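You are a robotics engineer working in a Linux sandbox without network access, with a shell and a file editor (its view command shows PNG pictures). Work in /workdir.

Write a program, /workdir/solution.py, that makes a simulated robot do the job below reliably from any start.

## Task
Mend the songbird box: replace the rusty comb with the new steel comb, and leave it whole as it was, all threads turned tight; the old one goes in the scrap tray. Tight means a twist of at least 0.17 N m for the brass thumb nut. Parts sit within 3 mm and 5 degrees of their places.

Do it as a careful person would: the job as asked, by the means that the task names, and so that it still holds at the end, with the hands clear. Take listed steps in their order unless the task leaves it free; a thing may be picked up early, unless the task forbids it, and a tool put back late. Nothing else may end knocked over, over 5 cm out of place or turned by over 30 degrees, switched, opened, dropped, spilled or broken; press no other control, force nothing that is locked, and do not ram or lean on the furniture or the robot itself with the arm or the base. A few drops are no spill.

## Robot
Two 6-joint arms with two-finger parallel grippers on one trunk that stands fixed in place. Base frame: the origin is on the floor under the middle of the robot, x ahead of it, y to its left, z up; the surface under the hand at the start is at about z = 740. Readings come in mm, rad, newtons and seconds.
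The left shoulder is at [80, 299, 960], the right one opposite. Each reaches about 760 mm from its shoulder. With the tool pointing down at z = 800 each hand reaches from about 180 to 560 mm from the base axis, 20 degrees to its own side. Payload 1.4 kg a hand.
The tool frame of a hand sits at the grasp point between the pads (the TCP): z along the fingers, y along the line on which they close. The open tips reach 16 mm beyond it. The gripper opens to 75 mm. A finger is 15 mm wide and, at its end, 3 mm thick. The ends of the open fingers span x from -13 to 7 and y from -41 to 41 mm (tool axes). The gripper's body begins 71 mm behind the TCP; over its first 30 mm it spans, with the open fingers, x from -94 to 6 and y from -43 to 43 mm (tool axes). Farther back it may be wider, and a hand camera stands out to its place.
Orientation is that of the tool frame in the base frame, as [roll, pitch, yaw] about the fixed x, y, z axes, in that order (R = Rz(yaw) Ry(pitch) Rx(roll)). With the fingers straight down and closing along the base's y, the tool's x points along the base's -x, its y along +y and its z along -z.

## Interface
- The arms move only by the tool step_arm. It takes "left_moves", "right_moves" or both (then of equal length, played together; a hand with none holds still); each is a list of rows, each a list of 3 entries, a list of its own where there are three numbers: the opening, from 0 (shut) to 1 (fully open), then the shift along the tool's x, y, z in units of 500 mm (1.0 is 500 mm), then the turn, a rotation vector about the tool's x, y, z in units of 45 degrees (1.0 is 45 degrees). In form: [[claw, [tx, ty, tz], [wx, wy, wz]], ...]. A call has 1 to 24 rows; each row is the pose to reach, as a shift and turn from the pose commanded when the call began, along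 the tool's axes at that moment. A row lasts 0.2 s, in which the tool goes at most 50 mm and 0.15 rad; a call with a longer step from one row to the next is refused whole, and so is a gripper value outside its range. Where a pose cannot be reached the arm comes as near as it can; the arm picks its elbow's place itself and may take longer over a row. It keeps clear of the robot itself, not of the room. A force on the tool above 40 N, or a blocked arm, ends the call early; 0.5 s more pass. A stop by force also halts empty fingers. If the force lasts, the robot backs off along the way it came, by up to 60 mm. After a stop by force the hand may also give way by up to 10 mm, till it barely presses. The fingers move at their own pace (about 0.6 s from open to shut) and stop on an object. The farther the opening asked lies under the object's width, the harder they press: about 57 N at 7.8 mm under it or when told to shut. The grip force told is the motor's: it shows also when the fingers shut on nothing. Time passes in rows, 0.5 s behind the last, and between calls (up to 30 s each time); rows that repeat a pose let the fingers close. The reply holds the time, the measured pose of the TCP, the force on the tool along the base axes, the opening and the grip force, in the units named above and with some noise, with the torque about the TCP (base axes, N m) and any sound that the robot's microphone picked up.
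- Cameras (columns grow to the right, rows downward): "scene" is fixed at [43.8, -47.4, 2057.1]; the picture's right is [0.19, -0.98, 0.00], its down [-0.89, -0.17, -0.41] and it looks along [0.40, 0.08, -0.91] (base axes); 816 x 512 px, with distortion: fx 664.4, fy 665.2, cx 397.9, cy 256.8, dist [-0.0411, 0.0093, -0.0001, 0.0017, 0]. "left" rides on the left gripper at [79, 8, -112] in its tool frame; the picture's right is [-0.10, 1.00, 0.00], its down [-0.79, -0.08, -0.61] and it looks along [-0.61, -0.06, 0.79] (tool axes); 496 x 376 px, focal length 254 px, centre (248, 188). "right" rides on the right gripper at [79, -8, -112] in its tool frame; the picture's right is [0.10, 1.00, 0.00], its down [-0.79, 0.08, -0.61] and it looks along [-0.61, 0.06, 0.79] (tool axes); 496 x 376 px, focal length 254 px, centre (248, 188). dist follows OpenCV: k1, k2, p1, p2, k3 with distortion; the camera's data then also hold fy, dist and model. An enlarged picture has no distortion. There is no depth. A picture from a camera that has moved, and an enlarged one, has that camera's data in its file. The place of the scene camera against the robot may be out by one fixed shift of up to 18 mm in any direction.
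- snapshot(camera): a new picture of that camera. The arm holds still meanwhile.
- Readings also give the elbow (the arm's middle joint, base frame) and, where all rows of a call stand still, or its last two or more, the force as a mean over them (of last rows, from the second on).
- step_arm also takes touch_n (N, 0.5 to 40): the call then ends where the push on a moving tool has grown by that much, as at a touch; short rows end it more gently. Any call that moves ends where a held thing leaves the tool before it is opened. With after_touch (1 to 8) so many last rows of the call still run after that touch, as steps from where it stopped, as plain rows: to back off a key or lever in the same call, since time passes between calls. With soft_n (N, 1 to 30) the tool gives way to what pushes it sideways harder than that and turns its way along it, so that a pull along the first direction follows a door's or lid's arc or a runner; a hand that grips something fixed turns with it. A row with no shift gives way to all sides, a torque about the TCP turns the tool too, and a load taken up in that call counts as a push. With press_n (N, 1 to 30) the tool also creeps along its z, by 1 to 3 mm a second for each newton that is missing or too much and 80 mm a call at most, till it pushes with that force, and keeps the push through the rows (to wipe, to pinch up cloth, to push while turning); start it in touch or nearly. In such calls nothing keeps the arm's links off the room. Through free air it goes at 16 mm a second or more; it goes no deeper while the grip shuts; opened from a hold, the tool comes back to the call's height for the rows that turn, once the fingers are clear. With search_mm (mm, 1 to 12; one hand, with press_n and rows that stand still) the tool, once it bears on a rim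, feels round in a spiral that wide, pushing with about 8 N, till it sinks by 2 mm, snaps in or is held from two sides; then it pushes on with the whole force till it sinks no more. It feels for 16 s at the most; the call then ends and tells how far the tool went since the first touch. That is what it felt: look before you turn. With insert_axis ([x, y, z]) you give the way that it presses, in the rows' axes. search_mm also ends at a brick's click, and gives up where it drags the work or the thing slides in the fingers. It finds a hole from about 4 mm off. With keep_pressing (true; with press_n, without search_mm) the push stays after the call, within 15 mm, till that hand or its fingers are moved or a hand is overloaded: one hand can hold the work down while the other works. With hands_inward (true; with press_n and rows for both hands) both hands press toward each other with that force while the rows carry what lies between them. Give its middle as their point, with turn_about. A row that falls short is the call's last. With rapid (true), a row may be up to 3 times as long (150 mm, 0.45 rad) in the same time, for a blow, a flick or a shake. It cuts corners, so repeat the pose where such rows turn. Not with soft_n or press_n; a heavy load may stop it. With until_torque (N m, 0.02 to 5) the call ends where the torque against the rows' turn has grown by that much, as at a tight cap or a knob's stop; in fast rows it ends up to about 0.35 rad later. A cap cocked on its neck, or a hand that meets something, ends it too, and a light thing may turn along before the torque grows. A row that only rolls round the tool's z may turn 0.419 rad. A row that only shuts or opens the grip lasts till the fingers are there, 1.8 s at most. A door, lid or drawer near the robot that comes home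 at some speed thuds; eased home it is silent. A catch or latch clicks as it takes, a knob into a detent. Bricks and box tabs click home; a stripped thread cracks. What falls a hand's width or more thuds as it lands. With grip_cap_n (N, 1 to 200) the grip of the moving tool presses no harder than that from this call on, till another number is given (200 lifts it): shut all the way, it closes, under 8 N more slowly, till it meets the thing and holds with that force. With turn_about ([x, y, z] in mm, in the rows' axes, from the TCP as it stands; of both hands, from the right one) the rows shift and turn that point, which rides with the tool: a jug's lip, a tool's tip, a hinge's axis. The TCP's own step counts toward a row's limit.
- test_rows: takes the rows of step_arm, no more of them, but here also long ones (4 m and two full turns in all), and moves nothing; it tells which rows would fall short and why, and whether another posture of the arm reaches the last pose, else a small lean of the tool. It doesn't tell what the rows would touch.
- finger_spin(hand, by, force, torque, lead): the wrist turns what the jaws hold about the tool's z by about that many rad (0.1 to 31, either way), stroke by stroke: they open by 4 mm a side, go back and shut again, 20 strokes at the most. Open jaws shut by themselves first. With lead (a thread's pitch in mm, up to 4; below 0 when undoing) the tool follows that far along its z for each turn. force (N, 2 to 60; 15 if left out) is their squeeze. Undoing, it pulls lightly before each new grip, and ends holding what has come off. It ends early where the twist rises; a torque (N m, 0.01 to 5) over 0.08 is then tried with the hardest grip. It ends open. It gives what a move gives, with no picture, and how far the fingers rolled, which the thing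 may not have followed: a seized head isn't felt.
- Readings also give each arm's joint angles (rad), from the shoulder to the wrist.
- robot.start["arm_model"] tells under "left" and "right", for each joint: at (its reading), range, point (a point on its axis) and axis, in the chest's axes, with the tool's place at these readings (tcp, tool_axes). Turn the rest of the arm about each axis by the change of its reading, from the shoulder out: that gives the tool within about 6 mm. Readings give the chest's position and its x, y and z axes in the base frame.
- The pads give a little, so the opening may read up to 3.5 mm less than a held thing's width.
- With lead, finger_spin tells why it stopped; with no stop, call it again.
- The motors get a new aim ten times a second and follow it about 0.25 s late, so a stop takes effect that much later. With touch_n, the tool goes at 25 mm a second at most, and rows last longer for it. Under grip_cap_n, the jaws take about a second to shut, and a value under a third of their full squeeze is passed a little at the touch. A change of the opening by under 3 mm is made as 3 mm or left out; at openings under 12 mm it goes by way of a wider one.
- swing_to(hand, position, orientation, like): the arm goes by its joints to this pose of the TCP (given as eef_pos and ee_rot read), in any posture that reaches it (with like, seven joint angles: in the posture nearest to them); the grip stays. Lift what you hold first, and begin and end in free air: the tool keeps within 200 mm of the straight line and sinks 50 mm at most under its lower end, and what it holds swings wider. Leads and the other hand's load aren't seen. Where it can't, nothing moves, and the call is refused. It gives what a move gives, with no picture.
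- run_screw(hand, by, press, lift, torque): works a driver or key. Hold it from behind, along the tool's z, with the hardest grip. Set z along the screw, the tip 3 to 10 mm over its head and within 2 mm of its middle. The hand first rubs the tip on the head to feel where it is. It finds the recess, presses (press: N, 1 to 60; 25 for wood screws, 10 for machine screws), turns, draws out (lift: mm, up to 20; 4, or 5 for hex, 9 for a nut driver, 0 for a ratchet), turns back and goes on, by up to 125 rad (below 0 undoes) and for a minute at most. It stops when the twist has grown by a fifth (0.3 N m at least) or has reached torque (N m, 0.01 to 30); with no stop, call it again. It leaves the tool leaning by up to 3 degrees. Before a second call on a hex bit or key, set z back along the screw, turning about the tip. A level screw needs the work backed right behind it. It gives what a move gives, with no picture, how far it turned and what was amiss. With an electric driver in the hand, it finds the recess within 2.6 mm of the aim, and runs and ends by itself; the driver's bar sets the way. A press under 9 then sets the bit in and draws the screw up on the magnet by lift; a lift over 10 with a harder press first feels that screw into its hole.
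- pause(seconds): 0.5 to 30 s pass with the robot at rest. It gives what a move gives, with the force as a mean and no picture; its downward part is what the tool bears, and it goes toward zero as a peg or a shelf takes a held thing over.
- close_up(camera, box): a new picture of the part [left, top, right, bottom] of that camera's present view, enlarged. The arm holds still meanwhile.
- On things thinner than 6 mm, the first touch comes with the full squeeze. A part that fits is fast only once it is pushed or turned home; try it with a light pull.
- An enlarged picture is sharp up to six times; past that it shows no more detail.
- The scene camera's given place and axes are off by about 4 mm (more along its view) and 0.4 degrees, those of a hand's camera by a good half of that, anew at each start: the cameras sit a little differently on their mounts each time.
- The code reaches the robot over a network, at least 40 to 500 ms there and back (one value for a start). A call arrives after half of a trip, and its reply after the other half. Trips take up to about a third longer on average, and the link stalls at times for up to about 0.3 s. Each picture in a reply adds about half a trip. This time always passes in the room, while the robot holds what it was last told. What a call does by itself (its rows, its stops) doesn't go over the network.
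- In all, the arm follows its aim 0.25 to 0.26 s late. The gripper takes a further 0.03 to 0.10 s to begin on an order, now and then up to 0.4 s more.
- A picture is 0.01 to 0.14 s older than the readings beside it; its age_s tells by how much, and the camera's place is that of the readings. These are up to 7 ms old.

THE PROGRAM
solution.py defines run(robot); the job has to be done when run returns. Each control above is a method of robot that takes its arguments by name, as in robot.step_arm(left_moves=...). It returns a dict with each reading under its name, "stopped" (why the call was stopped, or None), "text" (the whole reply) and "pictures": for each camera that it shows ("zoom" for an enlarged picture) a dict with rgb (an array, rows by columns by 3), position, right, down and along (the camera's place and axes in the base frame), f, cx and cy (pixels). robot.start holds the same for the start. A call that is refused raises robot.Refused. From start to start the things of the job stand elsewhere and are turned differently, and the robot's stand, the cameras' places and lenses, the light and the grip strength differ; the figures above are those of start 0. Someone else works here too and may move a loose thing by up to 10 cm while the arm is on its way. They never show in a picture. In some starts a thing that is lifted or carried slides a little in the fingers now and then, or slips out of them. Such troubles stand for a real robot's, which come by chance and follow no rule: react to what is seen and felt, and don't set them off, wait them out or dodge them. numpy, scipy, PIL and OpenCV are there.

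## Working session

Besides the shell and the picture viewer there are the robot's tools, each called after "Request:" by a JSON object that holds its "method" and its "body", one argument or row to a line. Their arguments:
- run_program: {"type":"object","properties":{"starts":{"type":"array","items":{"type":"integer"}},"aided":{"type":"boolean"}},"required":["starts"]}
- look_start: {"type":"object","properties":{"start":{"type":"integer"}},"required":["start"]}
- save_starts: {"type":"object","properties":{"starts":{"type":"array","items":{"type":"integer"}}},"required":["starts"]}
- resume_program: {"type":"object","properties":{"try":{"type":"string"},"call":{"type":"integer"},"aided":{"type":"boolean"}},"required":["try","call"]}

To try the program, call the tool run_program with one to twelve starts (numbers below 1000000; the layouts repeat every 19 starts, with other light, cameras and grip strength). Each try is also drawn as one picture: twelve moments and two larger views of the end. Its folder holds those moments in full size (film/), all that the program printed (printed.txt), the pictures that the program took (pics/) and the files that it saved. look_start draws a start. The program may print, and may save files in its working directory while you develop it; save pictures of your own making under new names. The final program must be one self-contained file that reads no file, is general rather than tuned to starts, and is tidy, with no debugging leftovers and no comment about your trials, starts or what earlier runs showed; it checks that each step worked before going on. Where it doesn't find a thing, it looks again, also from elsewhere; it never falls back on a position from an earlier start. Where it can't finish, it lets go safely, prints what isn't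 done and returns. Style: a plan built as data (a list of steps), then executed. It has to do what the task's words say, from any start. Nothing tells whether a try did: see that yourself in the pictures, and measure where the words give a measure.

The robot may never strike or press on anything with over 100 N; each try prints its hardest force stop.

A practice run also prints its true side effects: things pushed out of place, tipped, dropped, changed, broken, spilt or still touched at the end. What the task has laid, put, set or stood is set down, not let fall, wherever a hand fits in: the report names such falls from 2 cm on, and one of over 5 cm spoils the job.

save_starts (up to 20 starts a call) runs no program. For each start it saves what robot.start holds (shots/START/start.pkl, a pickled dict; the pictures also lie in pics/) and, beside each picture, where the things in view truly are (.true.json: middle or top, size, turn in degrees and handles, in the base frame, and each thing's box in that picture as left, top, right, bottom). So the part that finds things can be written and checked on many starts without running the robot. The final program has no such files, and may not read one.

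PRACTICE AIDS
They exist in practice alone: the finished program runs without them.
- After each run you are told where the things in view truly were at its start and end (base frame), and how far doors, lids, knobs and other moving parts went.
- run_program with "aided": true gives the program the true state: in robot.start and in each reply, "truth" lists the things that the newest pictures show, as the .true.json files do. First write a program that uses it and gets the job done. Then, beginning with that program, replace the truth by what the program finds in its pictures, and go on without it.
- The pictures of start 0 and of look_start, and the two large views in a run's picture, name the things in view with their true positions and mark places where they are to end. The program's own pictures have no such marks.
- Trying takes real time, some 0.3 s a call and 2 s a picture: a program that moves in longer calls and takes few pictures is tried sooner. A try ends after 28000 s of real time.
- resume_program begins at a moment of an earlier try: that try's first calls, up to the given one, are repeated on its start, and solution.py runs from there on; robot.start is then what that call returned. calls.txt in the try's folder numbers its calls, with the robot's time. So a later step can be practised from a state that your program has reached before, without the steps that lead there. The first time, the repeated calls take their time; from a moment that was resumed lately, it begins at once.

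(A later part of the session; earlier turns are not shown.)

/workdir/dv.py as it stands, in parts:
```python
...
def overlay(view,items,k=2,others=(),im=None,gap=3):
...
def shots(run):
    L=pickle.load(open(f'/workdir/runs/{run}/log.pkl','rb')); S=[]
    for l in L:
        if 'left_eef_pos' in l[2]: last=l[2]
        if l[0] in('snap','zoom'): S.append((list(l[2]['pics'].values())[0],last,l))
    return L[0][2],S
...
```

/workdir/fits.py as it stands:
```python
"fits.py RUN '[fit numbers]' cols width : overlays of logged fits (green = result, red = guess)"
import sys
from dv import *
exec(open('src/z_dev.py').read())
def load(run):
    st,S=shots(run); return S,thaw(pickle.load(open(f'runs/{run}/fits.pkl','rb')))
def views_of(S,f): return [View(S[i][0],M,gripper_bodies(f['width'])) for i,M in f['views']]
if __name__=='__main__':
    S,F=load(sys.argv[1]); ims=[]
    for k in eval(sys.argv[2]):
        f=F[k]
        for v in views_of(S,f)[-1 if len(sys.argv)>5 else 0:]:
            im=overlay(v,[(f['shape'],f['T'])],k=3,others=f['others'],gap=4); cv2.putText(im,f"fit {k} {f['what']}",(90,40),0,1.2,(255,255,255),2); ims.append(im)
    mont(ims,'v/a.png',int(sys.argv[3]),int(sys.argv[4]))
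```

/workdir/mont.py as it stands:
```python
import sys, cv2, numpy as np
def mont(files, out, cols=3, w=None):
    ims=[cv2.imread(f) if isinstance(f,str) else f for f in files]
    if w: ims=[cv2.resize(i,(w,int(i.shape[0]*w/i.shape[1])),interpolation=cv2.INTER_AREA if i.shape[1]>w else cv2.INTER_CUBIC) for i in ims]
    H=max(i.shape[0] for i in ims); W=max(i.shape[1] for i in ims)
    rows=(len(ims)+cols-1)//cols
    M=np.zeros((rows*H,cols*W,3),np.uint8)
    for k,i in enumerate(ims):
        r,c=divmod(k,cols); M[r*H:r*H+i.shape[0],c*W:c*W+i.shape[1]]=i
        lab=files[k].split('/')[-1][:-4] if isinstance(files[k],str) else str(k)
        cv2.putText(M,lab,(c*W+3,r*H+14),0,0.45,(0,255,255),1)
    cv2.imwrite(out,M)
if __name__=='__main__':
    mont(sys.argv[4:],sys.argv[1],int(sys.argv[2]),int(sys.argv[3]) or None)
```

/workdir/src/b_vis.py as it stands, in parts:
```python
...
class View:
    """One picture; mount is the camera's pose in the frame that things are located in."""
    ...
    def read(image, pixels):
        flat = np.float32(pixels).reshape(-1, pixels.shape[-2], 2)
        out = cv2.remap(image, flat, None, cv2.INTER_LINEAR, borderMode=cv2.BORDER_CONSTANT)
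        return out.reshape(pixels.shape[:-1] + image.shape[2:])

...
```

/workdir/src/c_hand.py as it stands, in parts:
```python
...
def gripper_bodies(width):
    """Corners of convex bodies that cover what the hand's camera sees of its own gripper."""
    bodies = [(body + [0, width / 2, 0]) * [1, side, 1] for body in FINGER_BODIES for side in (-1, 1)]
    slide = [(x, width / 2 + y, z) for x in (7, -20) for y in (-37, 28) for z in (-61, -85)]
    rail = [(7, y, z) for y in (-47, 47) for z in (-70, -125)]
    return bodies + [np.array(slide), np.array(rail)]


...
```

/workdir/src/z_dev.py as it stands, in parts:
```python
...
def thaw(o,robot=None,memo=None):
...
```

View /workdir/v/a.png

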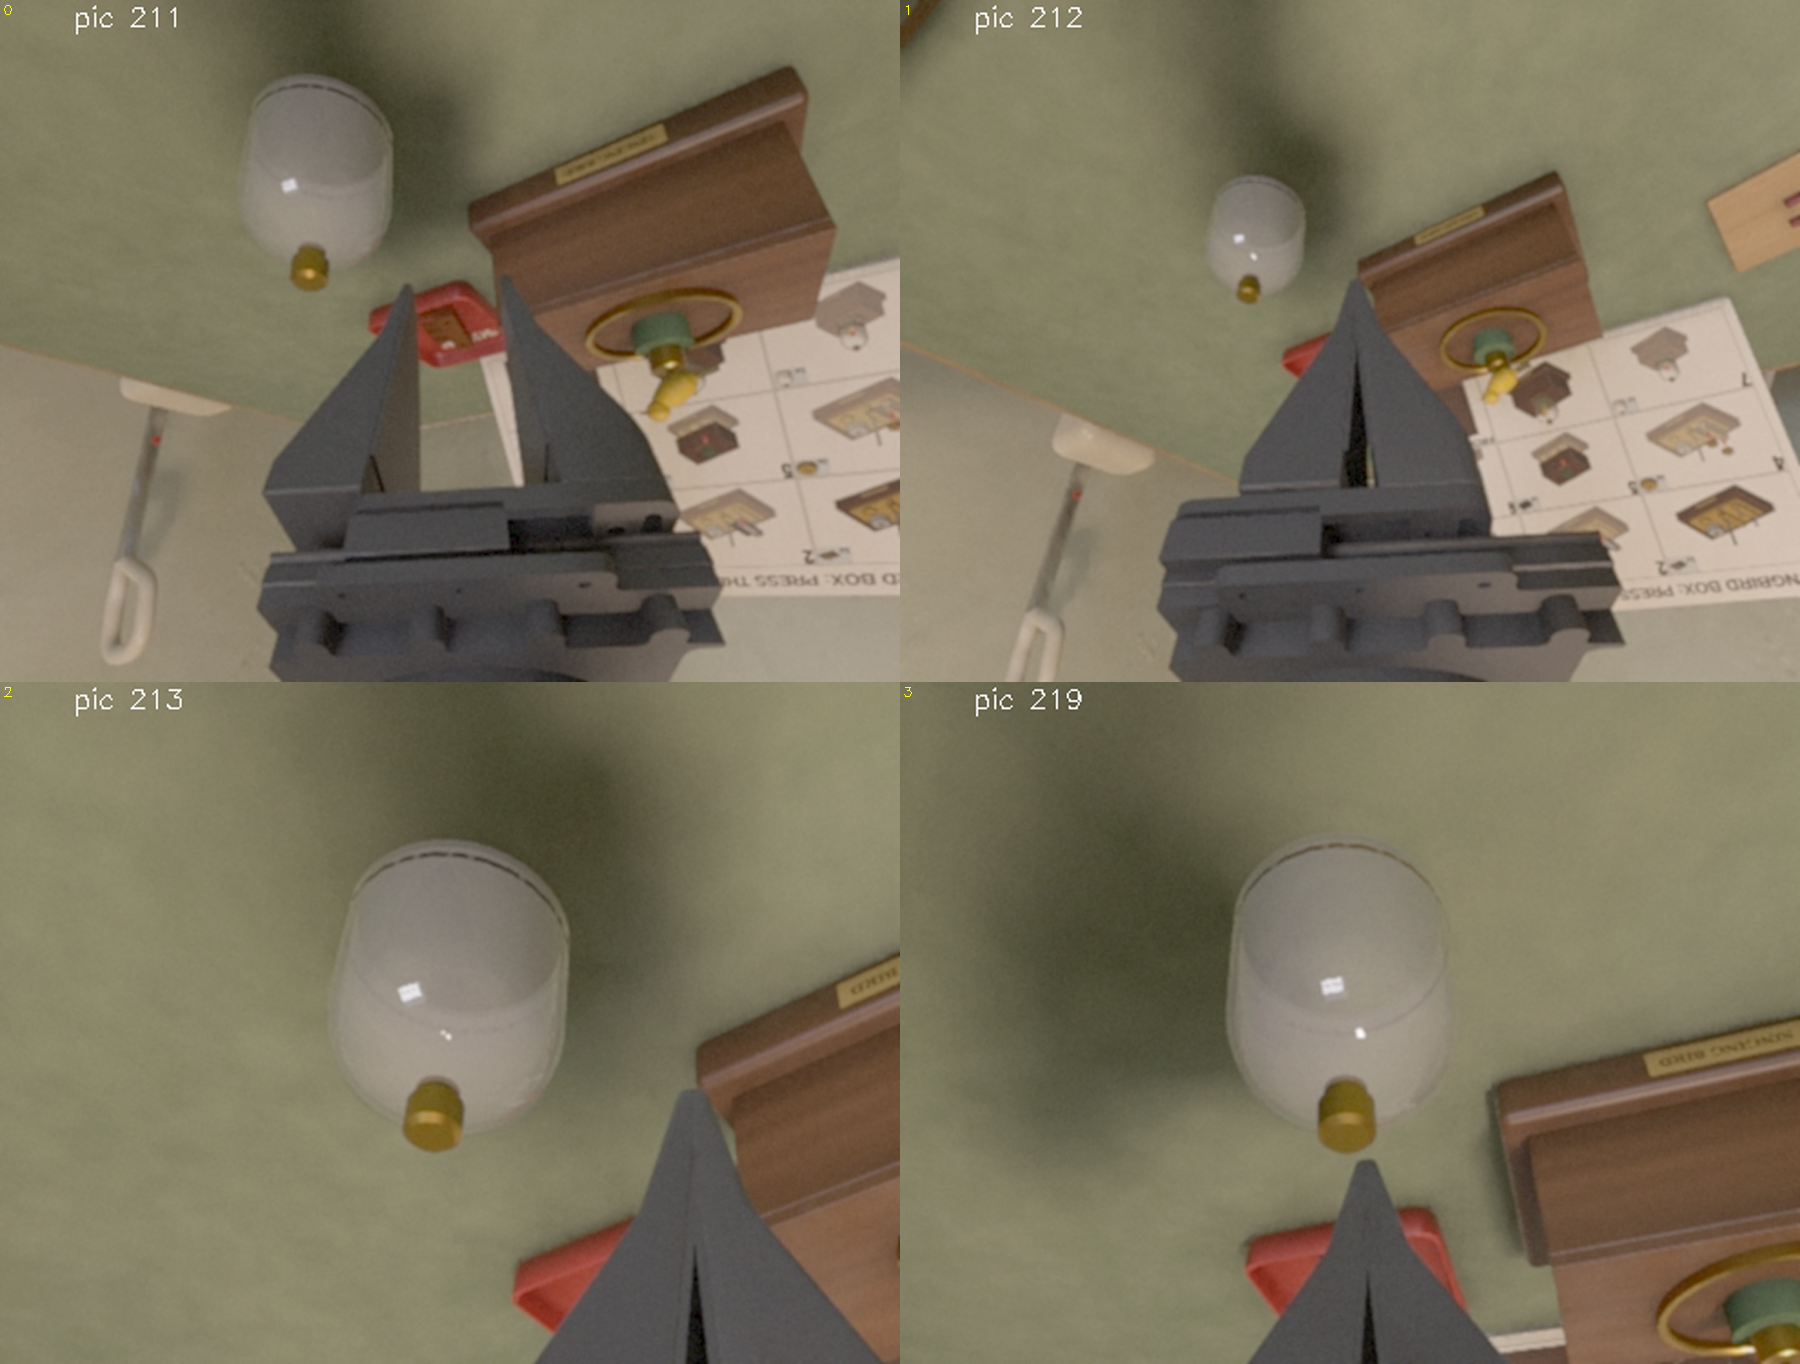

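```bash
cd /workdir && cat > t15.py <<'EOF'
from dv import *
exec(open('src/z_dev.py').read())
ims=[]
for run,ks in (('026_start130',None),('026_start128',None)):
    st,S=shots(run); F=thaw(pickle.load(open(f'runs/{run}/fits.pkl','rb')))
    idx=[k for k,f in enumerate(F) if f['what']=='dome']; print(run,idx)
    for k in idx[:3]+idx[-3:]:
        f=F[k]
        if len(ims)>=8: break
        i,M=f['views'][-1]; v=View(S[i][0],M,gripper_bodies(f['width']))
        if k in idx[:2] or k in idx[-2:]:
            ims.append(overlay(v,[(f['shape'],f['T'])],k=3,gap=7))
    del S
mont(ims[:6],'v/a.png',3,900)
EOF
python t15.py
```

```text
026_start130 [10, 11, 12, 126, 127, 128, 129, 130, 132]
026_start128 [10, 11, 12, 131]
```

View /workdir/v/a.png

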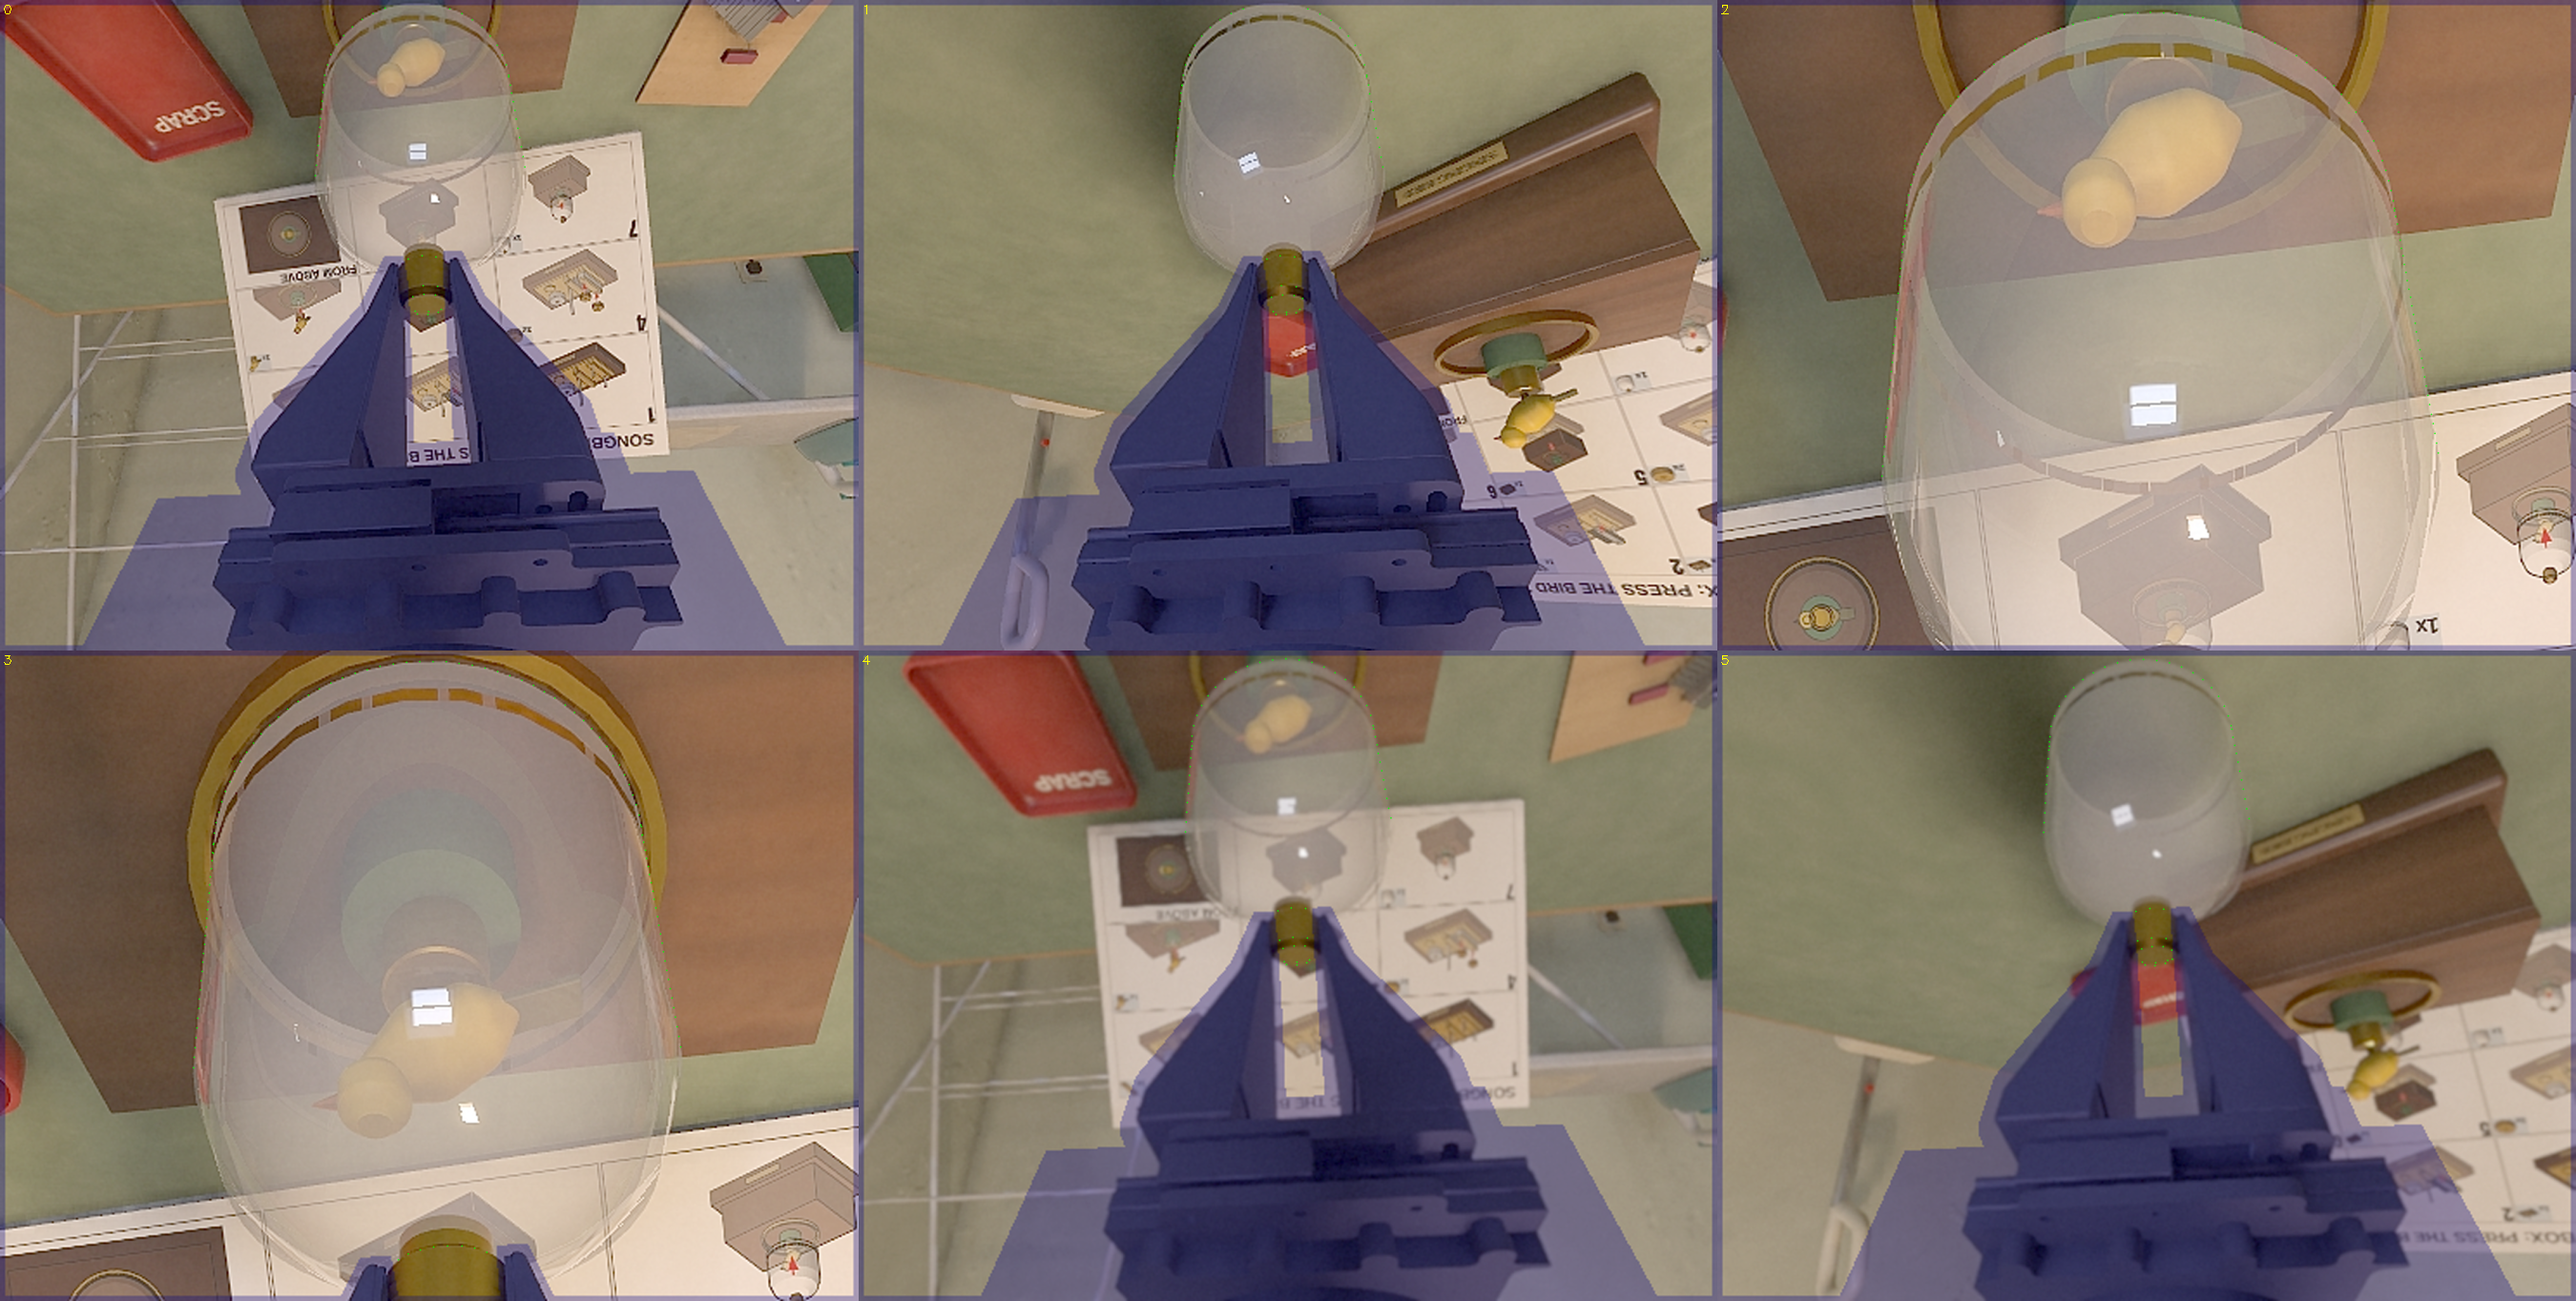

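```bash
cd /workdir && sed -n '/== step 17 /,$p' runs/026_start134/dbg.txt | grep -v grain | cut -c1-170 | head -110
```

```text
== step 17 at call 708 real 4460s cpu 202s: put the dome on
#709 22r  t=1383 p=[347.5, 81.6, 896.7] F=[0.2, -0.6, 0.4] Tz=0.02 w=28.6 
  sight dome fit132 pic[280] share=0.52 n=103 d=[ 0.63 -0.16  0.44 -0.05 -0.    0.  ]
#711 5r  t=1386 p=[349.7, 82.5, 864.5] F=[-0.9, 0.9, 1.2] Tz=0.0 w=28.6 
  sight dome fit133 pic[281] share=0.47 n=140 d=[ 0.3   0.32  0.09 -0.05 -0.    0.01]
#713 5r  t=1389 p=[350.6, 81.6, 847.3] F=[0.0, 0.0, -0.2] Tz=0.01 w=28.6 
  sight dome fit134 pic[282] share=0.51 n=164 d=[-0.31 -0.17  0.08 -0.07  0.02  0.  ]
#715 2r  t=1392 p=[349.4, 82.5, 846.2] F=[0.0, -1.8, 0.3] Tz=0.05 w=28.6 
#716 2r  t=1394 p=[349.4, 82.5, 846.2] F=[-0.4, -1.2, 0.4] Tz=0.03 w=28.6 
#717 2r  t=1395 p=[348.9, 83.2, 845.3] F=[0.3, -0.9, 0.6] Tz=0.01 w=28.6 
#718 3r  t=1397 p=[348.1, 84.2, 843.9] F=[-0.8, 0.6, 0.3] Tz=0.01 w=17.1 
#719 6r  t=1400 p=[346.2, 85.3, 851.5] F=[1.3, -0.8, -1.9] Tz=-0.03 w=17.1 
#720 3r  t=1401 p=[345.5, 84.5, 863.6] F=[0.1, -0.1, -2.6] Tz=-0.03 w=17.1 
  inspect dome fit135 pic[283] share=0.66 n=139 d=[-0.69 -0.12  0.12 -0.01  0.14 -0.  ]
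#722 20r  t=1408 p=[522.5, 132.1, 1002.7] F=[2.4, -0.9, 0.0] Tz=-0.03 w=16.9 
  inspect dome fit136 pic[284, 285] share=0.78 n=427 d=[-0.35  0.26  0.79  0.19 -0.1  -0.  ]
  sight box fit137 pic[284, 285] share=0.71 n=267 d=[-1.08  2.41  1.12  0.07  0.08  0.23]
#725 9r  t=1413 p=[522.3, 133.5, 944.2] F=[2.4, -1.3, 0.9] Tz=-0.01 w=16.9 
  inspect dome fit138 pic[286, 287] share=0.70 n=411 d=[-0.4  -0.29  0.27 -0.16  0.15 -0.  ]
  sight box fit139 pic[286, 287] share=0.67 n=418 d=[0.86 1.04 0.26 0.04 0.07 0.05]
#728 2r  t=1417 p=[523.9, 134.5, 944.2] F=[-1.0, 1.0, -1.3] Tz=0.0 w=16.9 
#729 2r  t=1419 p=[525.6, 135.8, 945.0] F=[0.1, -0.1, -0.6] Tz=-0.03 w=16.9 
#730 2r  t=1420 p=[525.9, 137.1, 945.1] F=[-7.7, 1.9, -3.4] Tz=0.09 w=16.9 
#731 2r  t=1422 p=[527.1, 137.4, 945.5] F=[-2.7, 0.7, -1.2] Tz=-0.02 w=16.9 
#732 8r  t=1424 p=[527.3, 135.5, 943.0] F=[2.5, -0.9, 4.4] Tz=0.04 w=16.9 
    height 5.7
#733 3r  t=1426 p=[527.3, 135.5, 943.0] F=[1.7, -0.8, 3.6] Tz=0.02 w=16.9 
    height 5.7
#734 13r  t=1430 p=[528.2, 134.8, 943.5] F=[5.4, -2.2, 4.6] Tz=-0.04 w=16.9 
    height 6.2
#735 13r  t=1434 p=[529.3, 135.1, 943.5] F=[3.7, -1.4, 2.5] Tz=-0.06 w=16.9 
    height 6.2
#736 13r  t=1437 p=[531.2, 135.1, 943.3] F=[-0.4, 0.2, 1.9] Tz=-0.06 w=16.9 
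    height 5.9
#737 13r  t=1441 p=[530.9, 135.5, 943.4] F=[2.7, -0.3, 4.9] Tz=-0.02 w=16.9 
    height 6.0
#738 3r  t=1443 p=[525.9, 137.9, 945.6] F=[-3.2, 0.4, -1.8] Tz=0.0 w=16.9 
  inspect dome fit140 pic[288, 289] share=0.80 n=409 d=[ 0.18 -0.09 -0.06 -0.07 -0.03  0.  ]
  sight box fit141 pic[288, 289] share=0.62 n=448 d=[-0.66 -0.48 -0.38 -0.12  0.13  0.1 ]
#741 2r  t=1447 p=[526.7, 136.1, 944.7] F=[-2.0, 0.1, -0.7] Tz=-0.03 w=16.9 
#742 7r  t=1449 p=[525.6, 136.7, 943.1] F=[2.2, -0.8, 5.4] Tz=0.05 w=16.9 
    height 6.3
#743 3r  t=1451 p=[525.7, 136.6, 943.1] F=[1.7, -0.7, 3.8] Tz=0.04 w=16.9 
    height 6.3
#744 13r  t=1455 p=[527.3, 136.6, 942.7] F=[1.4, -0.6, 4.1] Tz=0.04 w=16.9 
    height 5.9
#745 13r  t=1458 p=[527.4, 136.8, 942.6] F=[-0.4, -1.1, 4.0] Tz=0.01 w=16.9 
    height 5.8
#746 13r  t=1462 p=[529.7, 134.6, 943.1] F=[1.5, -0.7, 4.5] Tz=0.01 w=16.9 
    height 6.2
#747 13r  t=1466 p=[530.4, 135.6, 943.0] F=[-7.1, 1.6, 1.7] Tz=-0.03 w=16.9 
    height 6.0
#748 3r  t=1468 p=[523.6, 137.7, 944.3] F=[-2.9, 2.0, -1.2] Tz=-0.03 w=16.9 
  inspect dome fit142 pic[290, 291] share=0.80 n=408 d=[ 0.1  -0.01 -0.02 -0.01 -0.07 -0.  ]
  sight box fit143 pic[290, 291] share=0.65 n=429 d=[ 0.37  0.12  0.17 -0.    0.06 -0.  ]
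#751 2r  t=1472 p=[525.9, 135.7, 942.6] F=[-5.8, 2.4, -2.4] Tz=0.02 w=16.9 
#752 2r  t=1473 p=[526.7, 135.4, 944.6] F=[-5.1, 2.1, -2.5] Tz=0.01 w=16.9 
#753 8r  t=1476 p=[527.2, 135.8, 943.3] F=[2.7, -1.3, 5.0] Tz=0.03 w=16.9 
    height 6.4
#754 13r  t=1480 p=[528.0, 135.7, 943.0] F=[0.0, 0.3, 3.9] Tz=0.0 w=16.9 
    height 6.1
#755 13r  t=1484 p=[528.6, 135.7, 942.9] F=[-1.7, 0.3, 0.9] Tz=-0.01 w=16.9 
    height 5.9
#756 13r  t=1487 p=[530.5, 135.0, 943.3] F=[1.0, -0.1, 2.7] Tz=-0.05 w=16.9 
    height 6.2
#757 13r  t=1491 p=[531.3, 135.1, 943.2] F=[0.3, -1.1, 3.3] Tz=-0.04 w=16.9 
    height 6.1
!! TROUBLE put the dome on the dome does not go on
== step 17r757 at call 757 real 4694s cpu 206s: recover
#758 12r  t=1495 p=[530.8, 135.0, 1013.3] F=[-8.6, 2.5, -4.9] Tz=0.02 w=16.9 
#759 4r  t=1496 p=[525.9, 135.8, 1000.9] F=[3.2, -1.3, 0.0] Tz=-0.03 w=16.9 
  inspect dome fit144 pic[292, 293] share=0.77 n=423 d=[ 0.26 -0.    0.02  0.02 -0.2  -0.  ]
  sight box fit145 pic[292, 293] share=0.69 n=284 d=[-0.34  0.48  0.84  0.01  0.05  0.04]
#762 9r  t=1502 p=[524.8, 136.1, 943.9] F=[2.0, -1.3, 0.1] Tz=0.0 w=16.9 
  inspect dome fit146 pic[294, 295] share=0.80 n=409 d=[-0.04  0.01  0.05 -0.    0.   -0.  ]
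  sight box fit147 pic[294, 295] share=0.74 n=421 d=[-0.19  0.55  0.21  0.01  0.15  0.06]
#765 2r  t=1506 p=[526.2, 135.7, 942.1] F=[2.2, -1.5, -0.9] Tz=0.02 w=16.9 
#766 2r  t=1507 p=[526.5, 135.6, 942.7] F=[2.8, -0.8, -0.7] Tz=0.0 w=16.9 
#767 2r  t=1509 p=[526.4, 135.3, 944.2] F=[-1.2, 0.1, -1.3] Tz=-0.01 w=16.9 
#768 2r  t=1510 p=[526.5, 135.1, 944.7] F=[-0.1, 0.3, -1.8] Tz=-0.03 w=16.9 
#769 9r  t=1513 p=[527.5, 134.3, 943.1] F=[2.4, -1.0, 3.8] Tz=-0.01 w=16.9 
    height 5.8
#770 3r  t=1515 p=[527.5, 134.3, 943.1] F=[0.8, -0.5, 3.3] Tz=0.03 w=16.9 
    height 5.8
#771 13r  t=1519 p=[528.2, 135.2, 943.1] F=[-5.4, 2.0, 0.0] Tz=0.11 w=16.9 
    height 5.8
#772 13r  t=1523 p=[529.6, 134.3, 943.1] F=[-0.1, 0.5, 2.7] Tz=-0.06 w=16.9 
    height 5.8
#773 13r  t=1526 p=[530.5, 133.2, 943.4] F=[2.3, -1.7, 3.1] Tz=-0.03 w=16.9 
    height 6.0
#774 13r  t=1530 p=[533.2, 132.8, 943.4] F=[0.8, 0.2, 1.0] Tz=-0.03 w=16.9 
    height 5.9
#775 3r  t=1532 p=[525.4, 136.2, 949.2] F=[-3.3, 1.5, -1.0] Tz=0.02 w=16.9 
  inspect dome fit148 pic[296, 297] share=0.79 n=408 d=[ 0.11  0.02 -0.04  0.02 -0.06  0.  ]
  sight box fit149 pic[296, 297] share=0.66 n=436 d=[-0.22  0.36 -0.37 -0.01  0.07  0.12]
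#778 2r  t=1536 p=[526.4, 136.8, 944.4] F=[0.8, 0.3, 0.0] Tz=-0.02 w=16.9 
#779 2r  t=1538 p=[526.4, 136.0, 942.3] F=[-2.5, 0.1, -1.5] Tz=-0.03 w=16.9 
#780 2r  t=1539 p=[526.0, 134.8, 943.1] F=[-7.7, 3.2, -3.2] Tz=0.04 w=16.9 
#781 2r  t=1541 p=[526.5, 134.7, 944.5] F=[-4.5, 1.8, -2.0] Tz=-0.03 w=16.9 
#782 7r  t=1543 p=[526.7, 135.4, 942.8] F=[-0.1, -0.2, 3.5] Tz=0.02 w=16.9 
    height 6.0
#783 3r  t=1545 p=[526.7, 135.4, 942.8] F=[-0.2, -0.1, 3.2] Tz=0.0 w=16.9 
    height 6.0
#784 13r  t=1548 p=[527.5, 135.6, 943.1] F=[1.8, -1.8, 4.4] Tz=0.01 w=16.9 
    height 6.3
#785 13r  t=1552 p=[527.4, 135.4, 943.0] F=[1.4, -0.3, 3.7] Tz=-0.03 w=16.9 
    height 6.2
#786 13r  t=1556 p=[528.5, 134.7, 943.3] F=[1.9, -0.8, 3.8] Tz=-0.02 w=16.9 
    height 6.5
#787 13r  t=1560 p=[528.9, 133.7, 943.6] F=[0.4, -0.5, 0.2] Tz=-0.03 w=16.9 
```

```bash
cd /workdir && sed -n '/== step 17 /,$p' runs/026_start134/dbg.txt | grep -v grain | cut -c1-170 | sed -n '111,140p'; python fits.py 026_start134 "[140,141,148,149]" 2 1200 last
```

```text
    height 6.7
#788 3r  t=1561 p=[523.8, 135.7, 945.3] F=[-2.9, 0.9, -1.6] Tz=-0.02 w=16.9 
  inspect dome fit150 pic[298, 299] share=0.81 n=408 d=[ 0.21  0.01 -0.02  0.04 -0.11  0.  ]
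  sight box fit151 pic[298, 299] share=0.71 n=478 d=[ 0.04  0.27  0.01 -0.03  0.11  0.09]
#791 2r  t=1565 p=[527.0, 135.7, 942.2] F=[-2.1, 1.5, -1.5] Tz=-0.01 w=16.9 
#792 2r  t=1567 p=[527.4, 136.4, 942.3] F=[-0.8, -0.7, -0.6] Tz=-0.03 w=16.9 
#793 2r  t=1568 p=[526.9, 135.6, 941.9] F=[3.6, -1.5, -0.6] Tz=0.01 w=16.9 
#794 2r  t=1570 p=[526.2, 135.3, 942.1] F=[0.3, 0.8, -1.3] Tz=-0.01 w=16.9 
#795 9r  t=1573 p=[526.5, 136.3, 937.4] F=[0.7, -0.7, 2.4] Tz=0.04 w=16.9 
    height 0.7
#796 4r  t=1575 p=[526.3, 136.6, 937.1] F=[1.1, -0.8, 3.2] Tz=0.03 w=16.9 
  lower [] -> 0.3724060039054393
#797 3r  t=1576 p=[526.1, 136.4, 937.6] F=[1.0, -1.5, 2.3] Tz=-0.04 w=16.9 
#798 3r  t=1578 p=[526.5, 136.4, 937.5] F=[0.0, -0.2, 0.8] Tz=0.01 w=28.1 
#799 5r  t=1580 p=[527.3, 135.8, 963.3] F=[-1.4, 0.2, -1.8] Tz=0.0 w=28.1 
  sight box fit152 pic[300, 301] share=0.74 n=334 d=[ 0.38  0.24 -0.04  0.03 -0.03  0.04]
    gauge dome share 0.65 n 436 [-0.59  0.63  1.08  0.06 -0.29 -0.  ]
== step 18 at call 801 real 4884s cpu 209s: take the hand clear
#802 15r  t=1586 p=[314.0, 402.3, 996.9] F=[0.0, -0.2, -0.3] Tz=-0.05 w=28.1 
== step 19 at call 802 real 4888s cpu 209s: end
```

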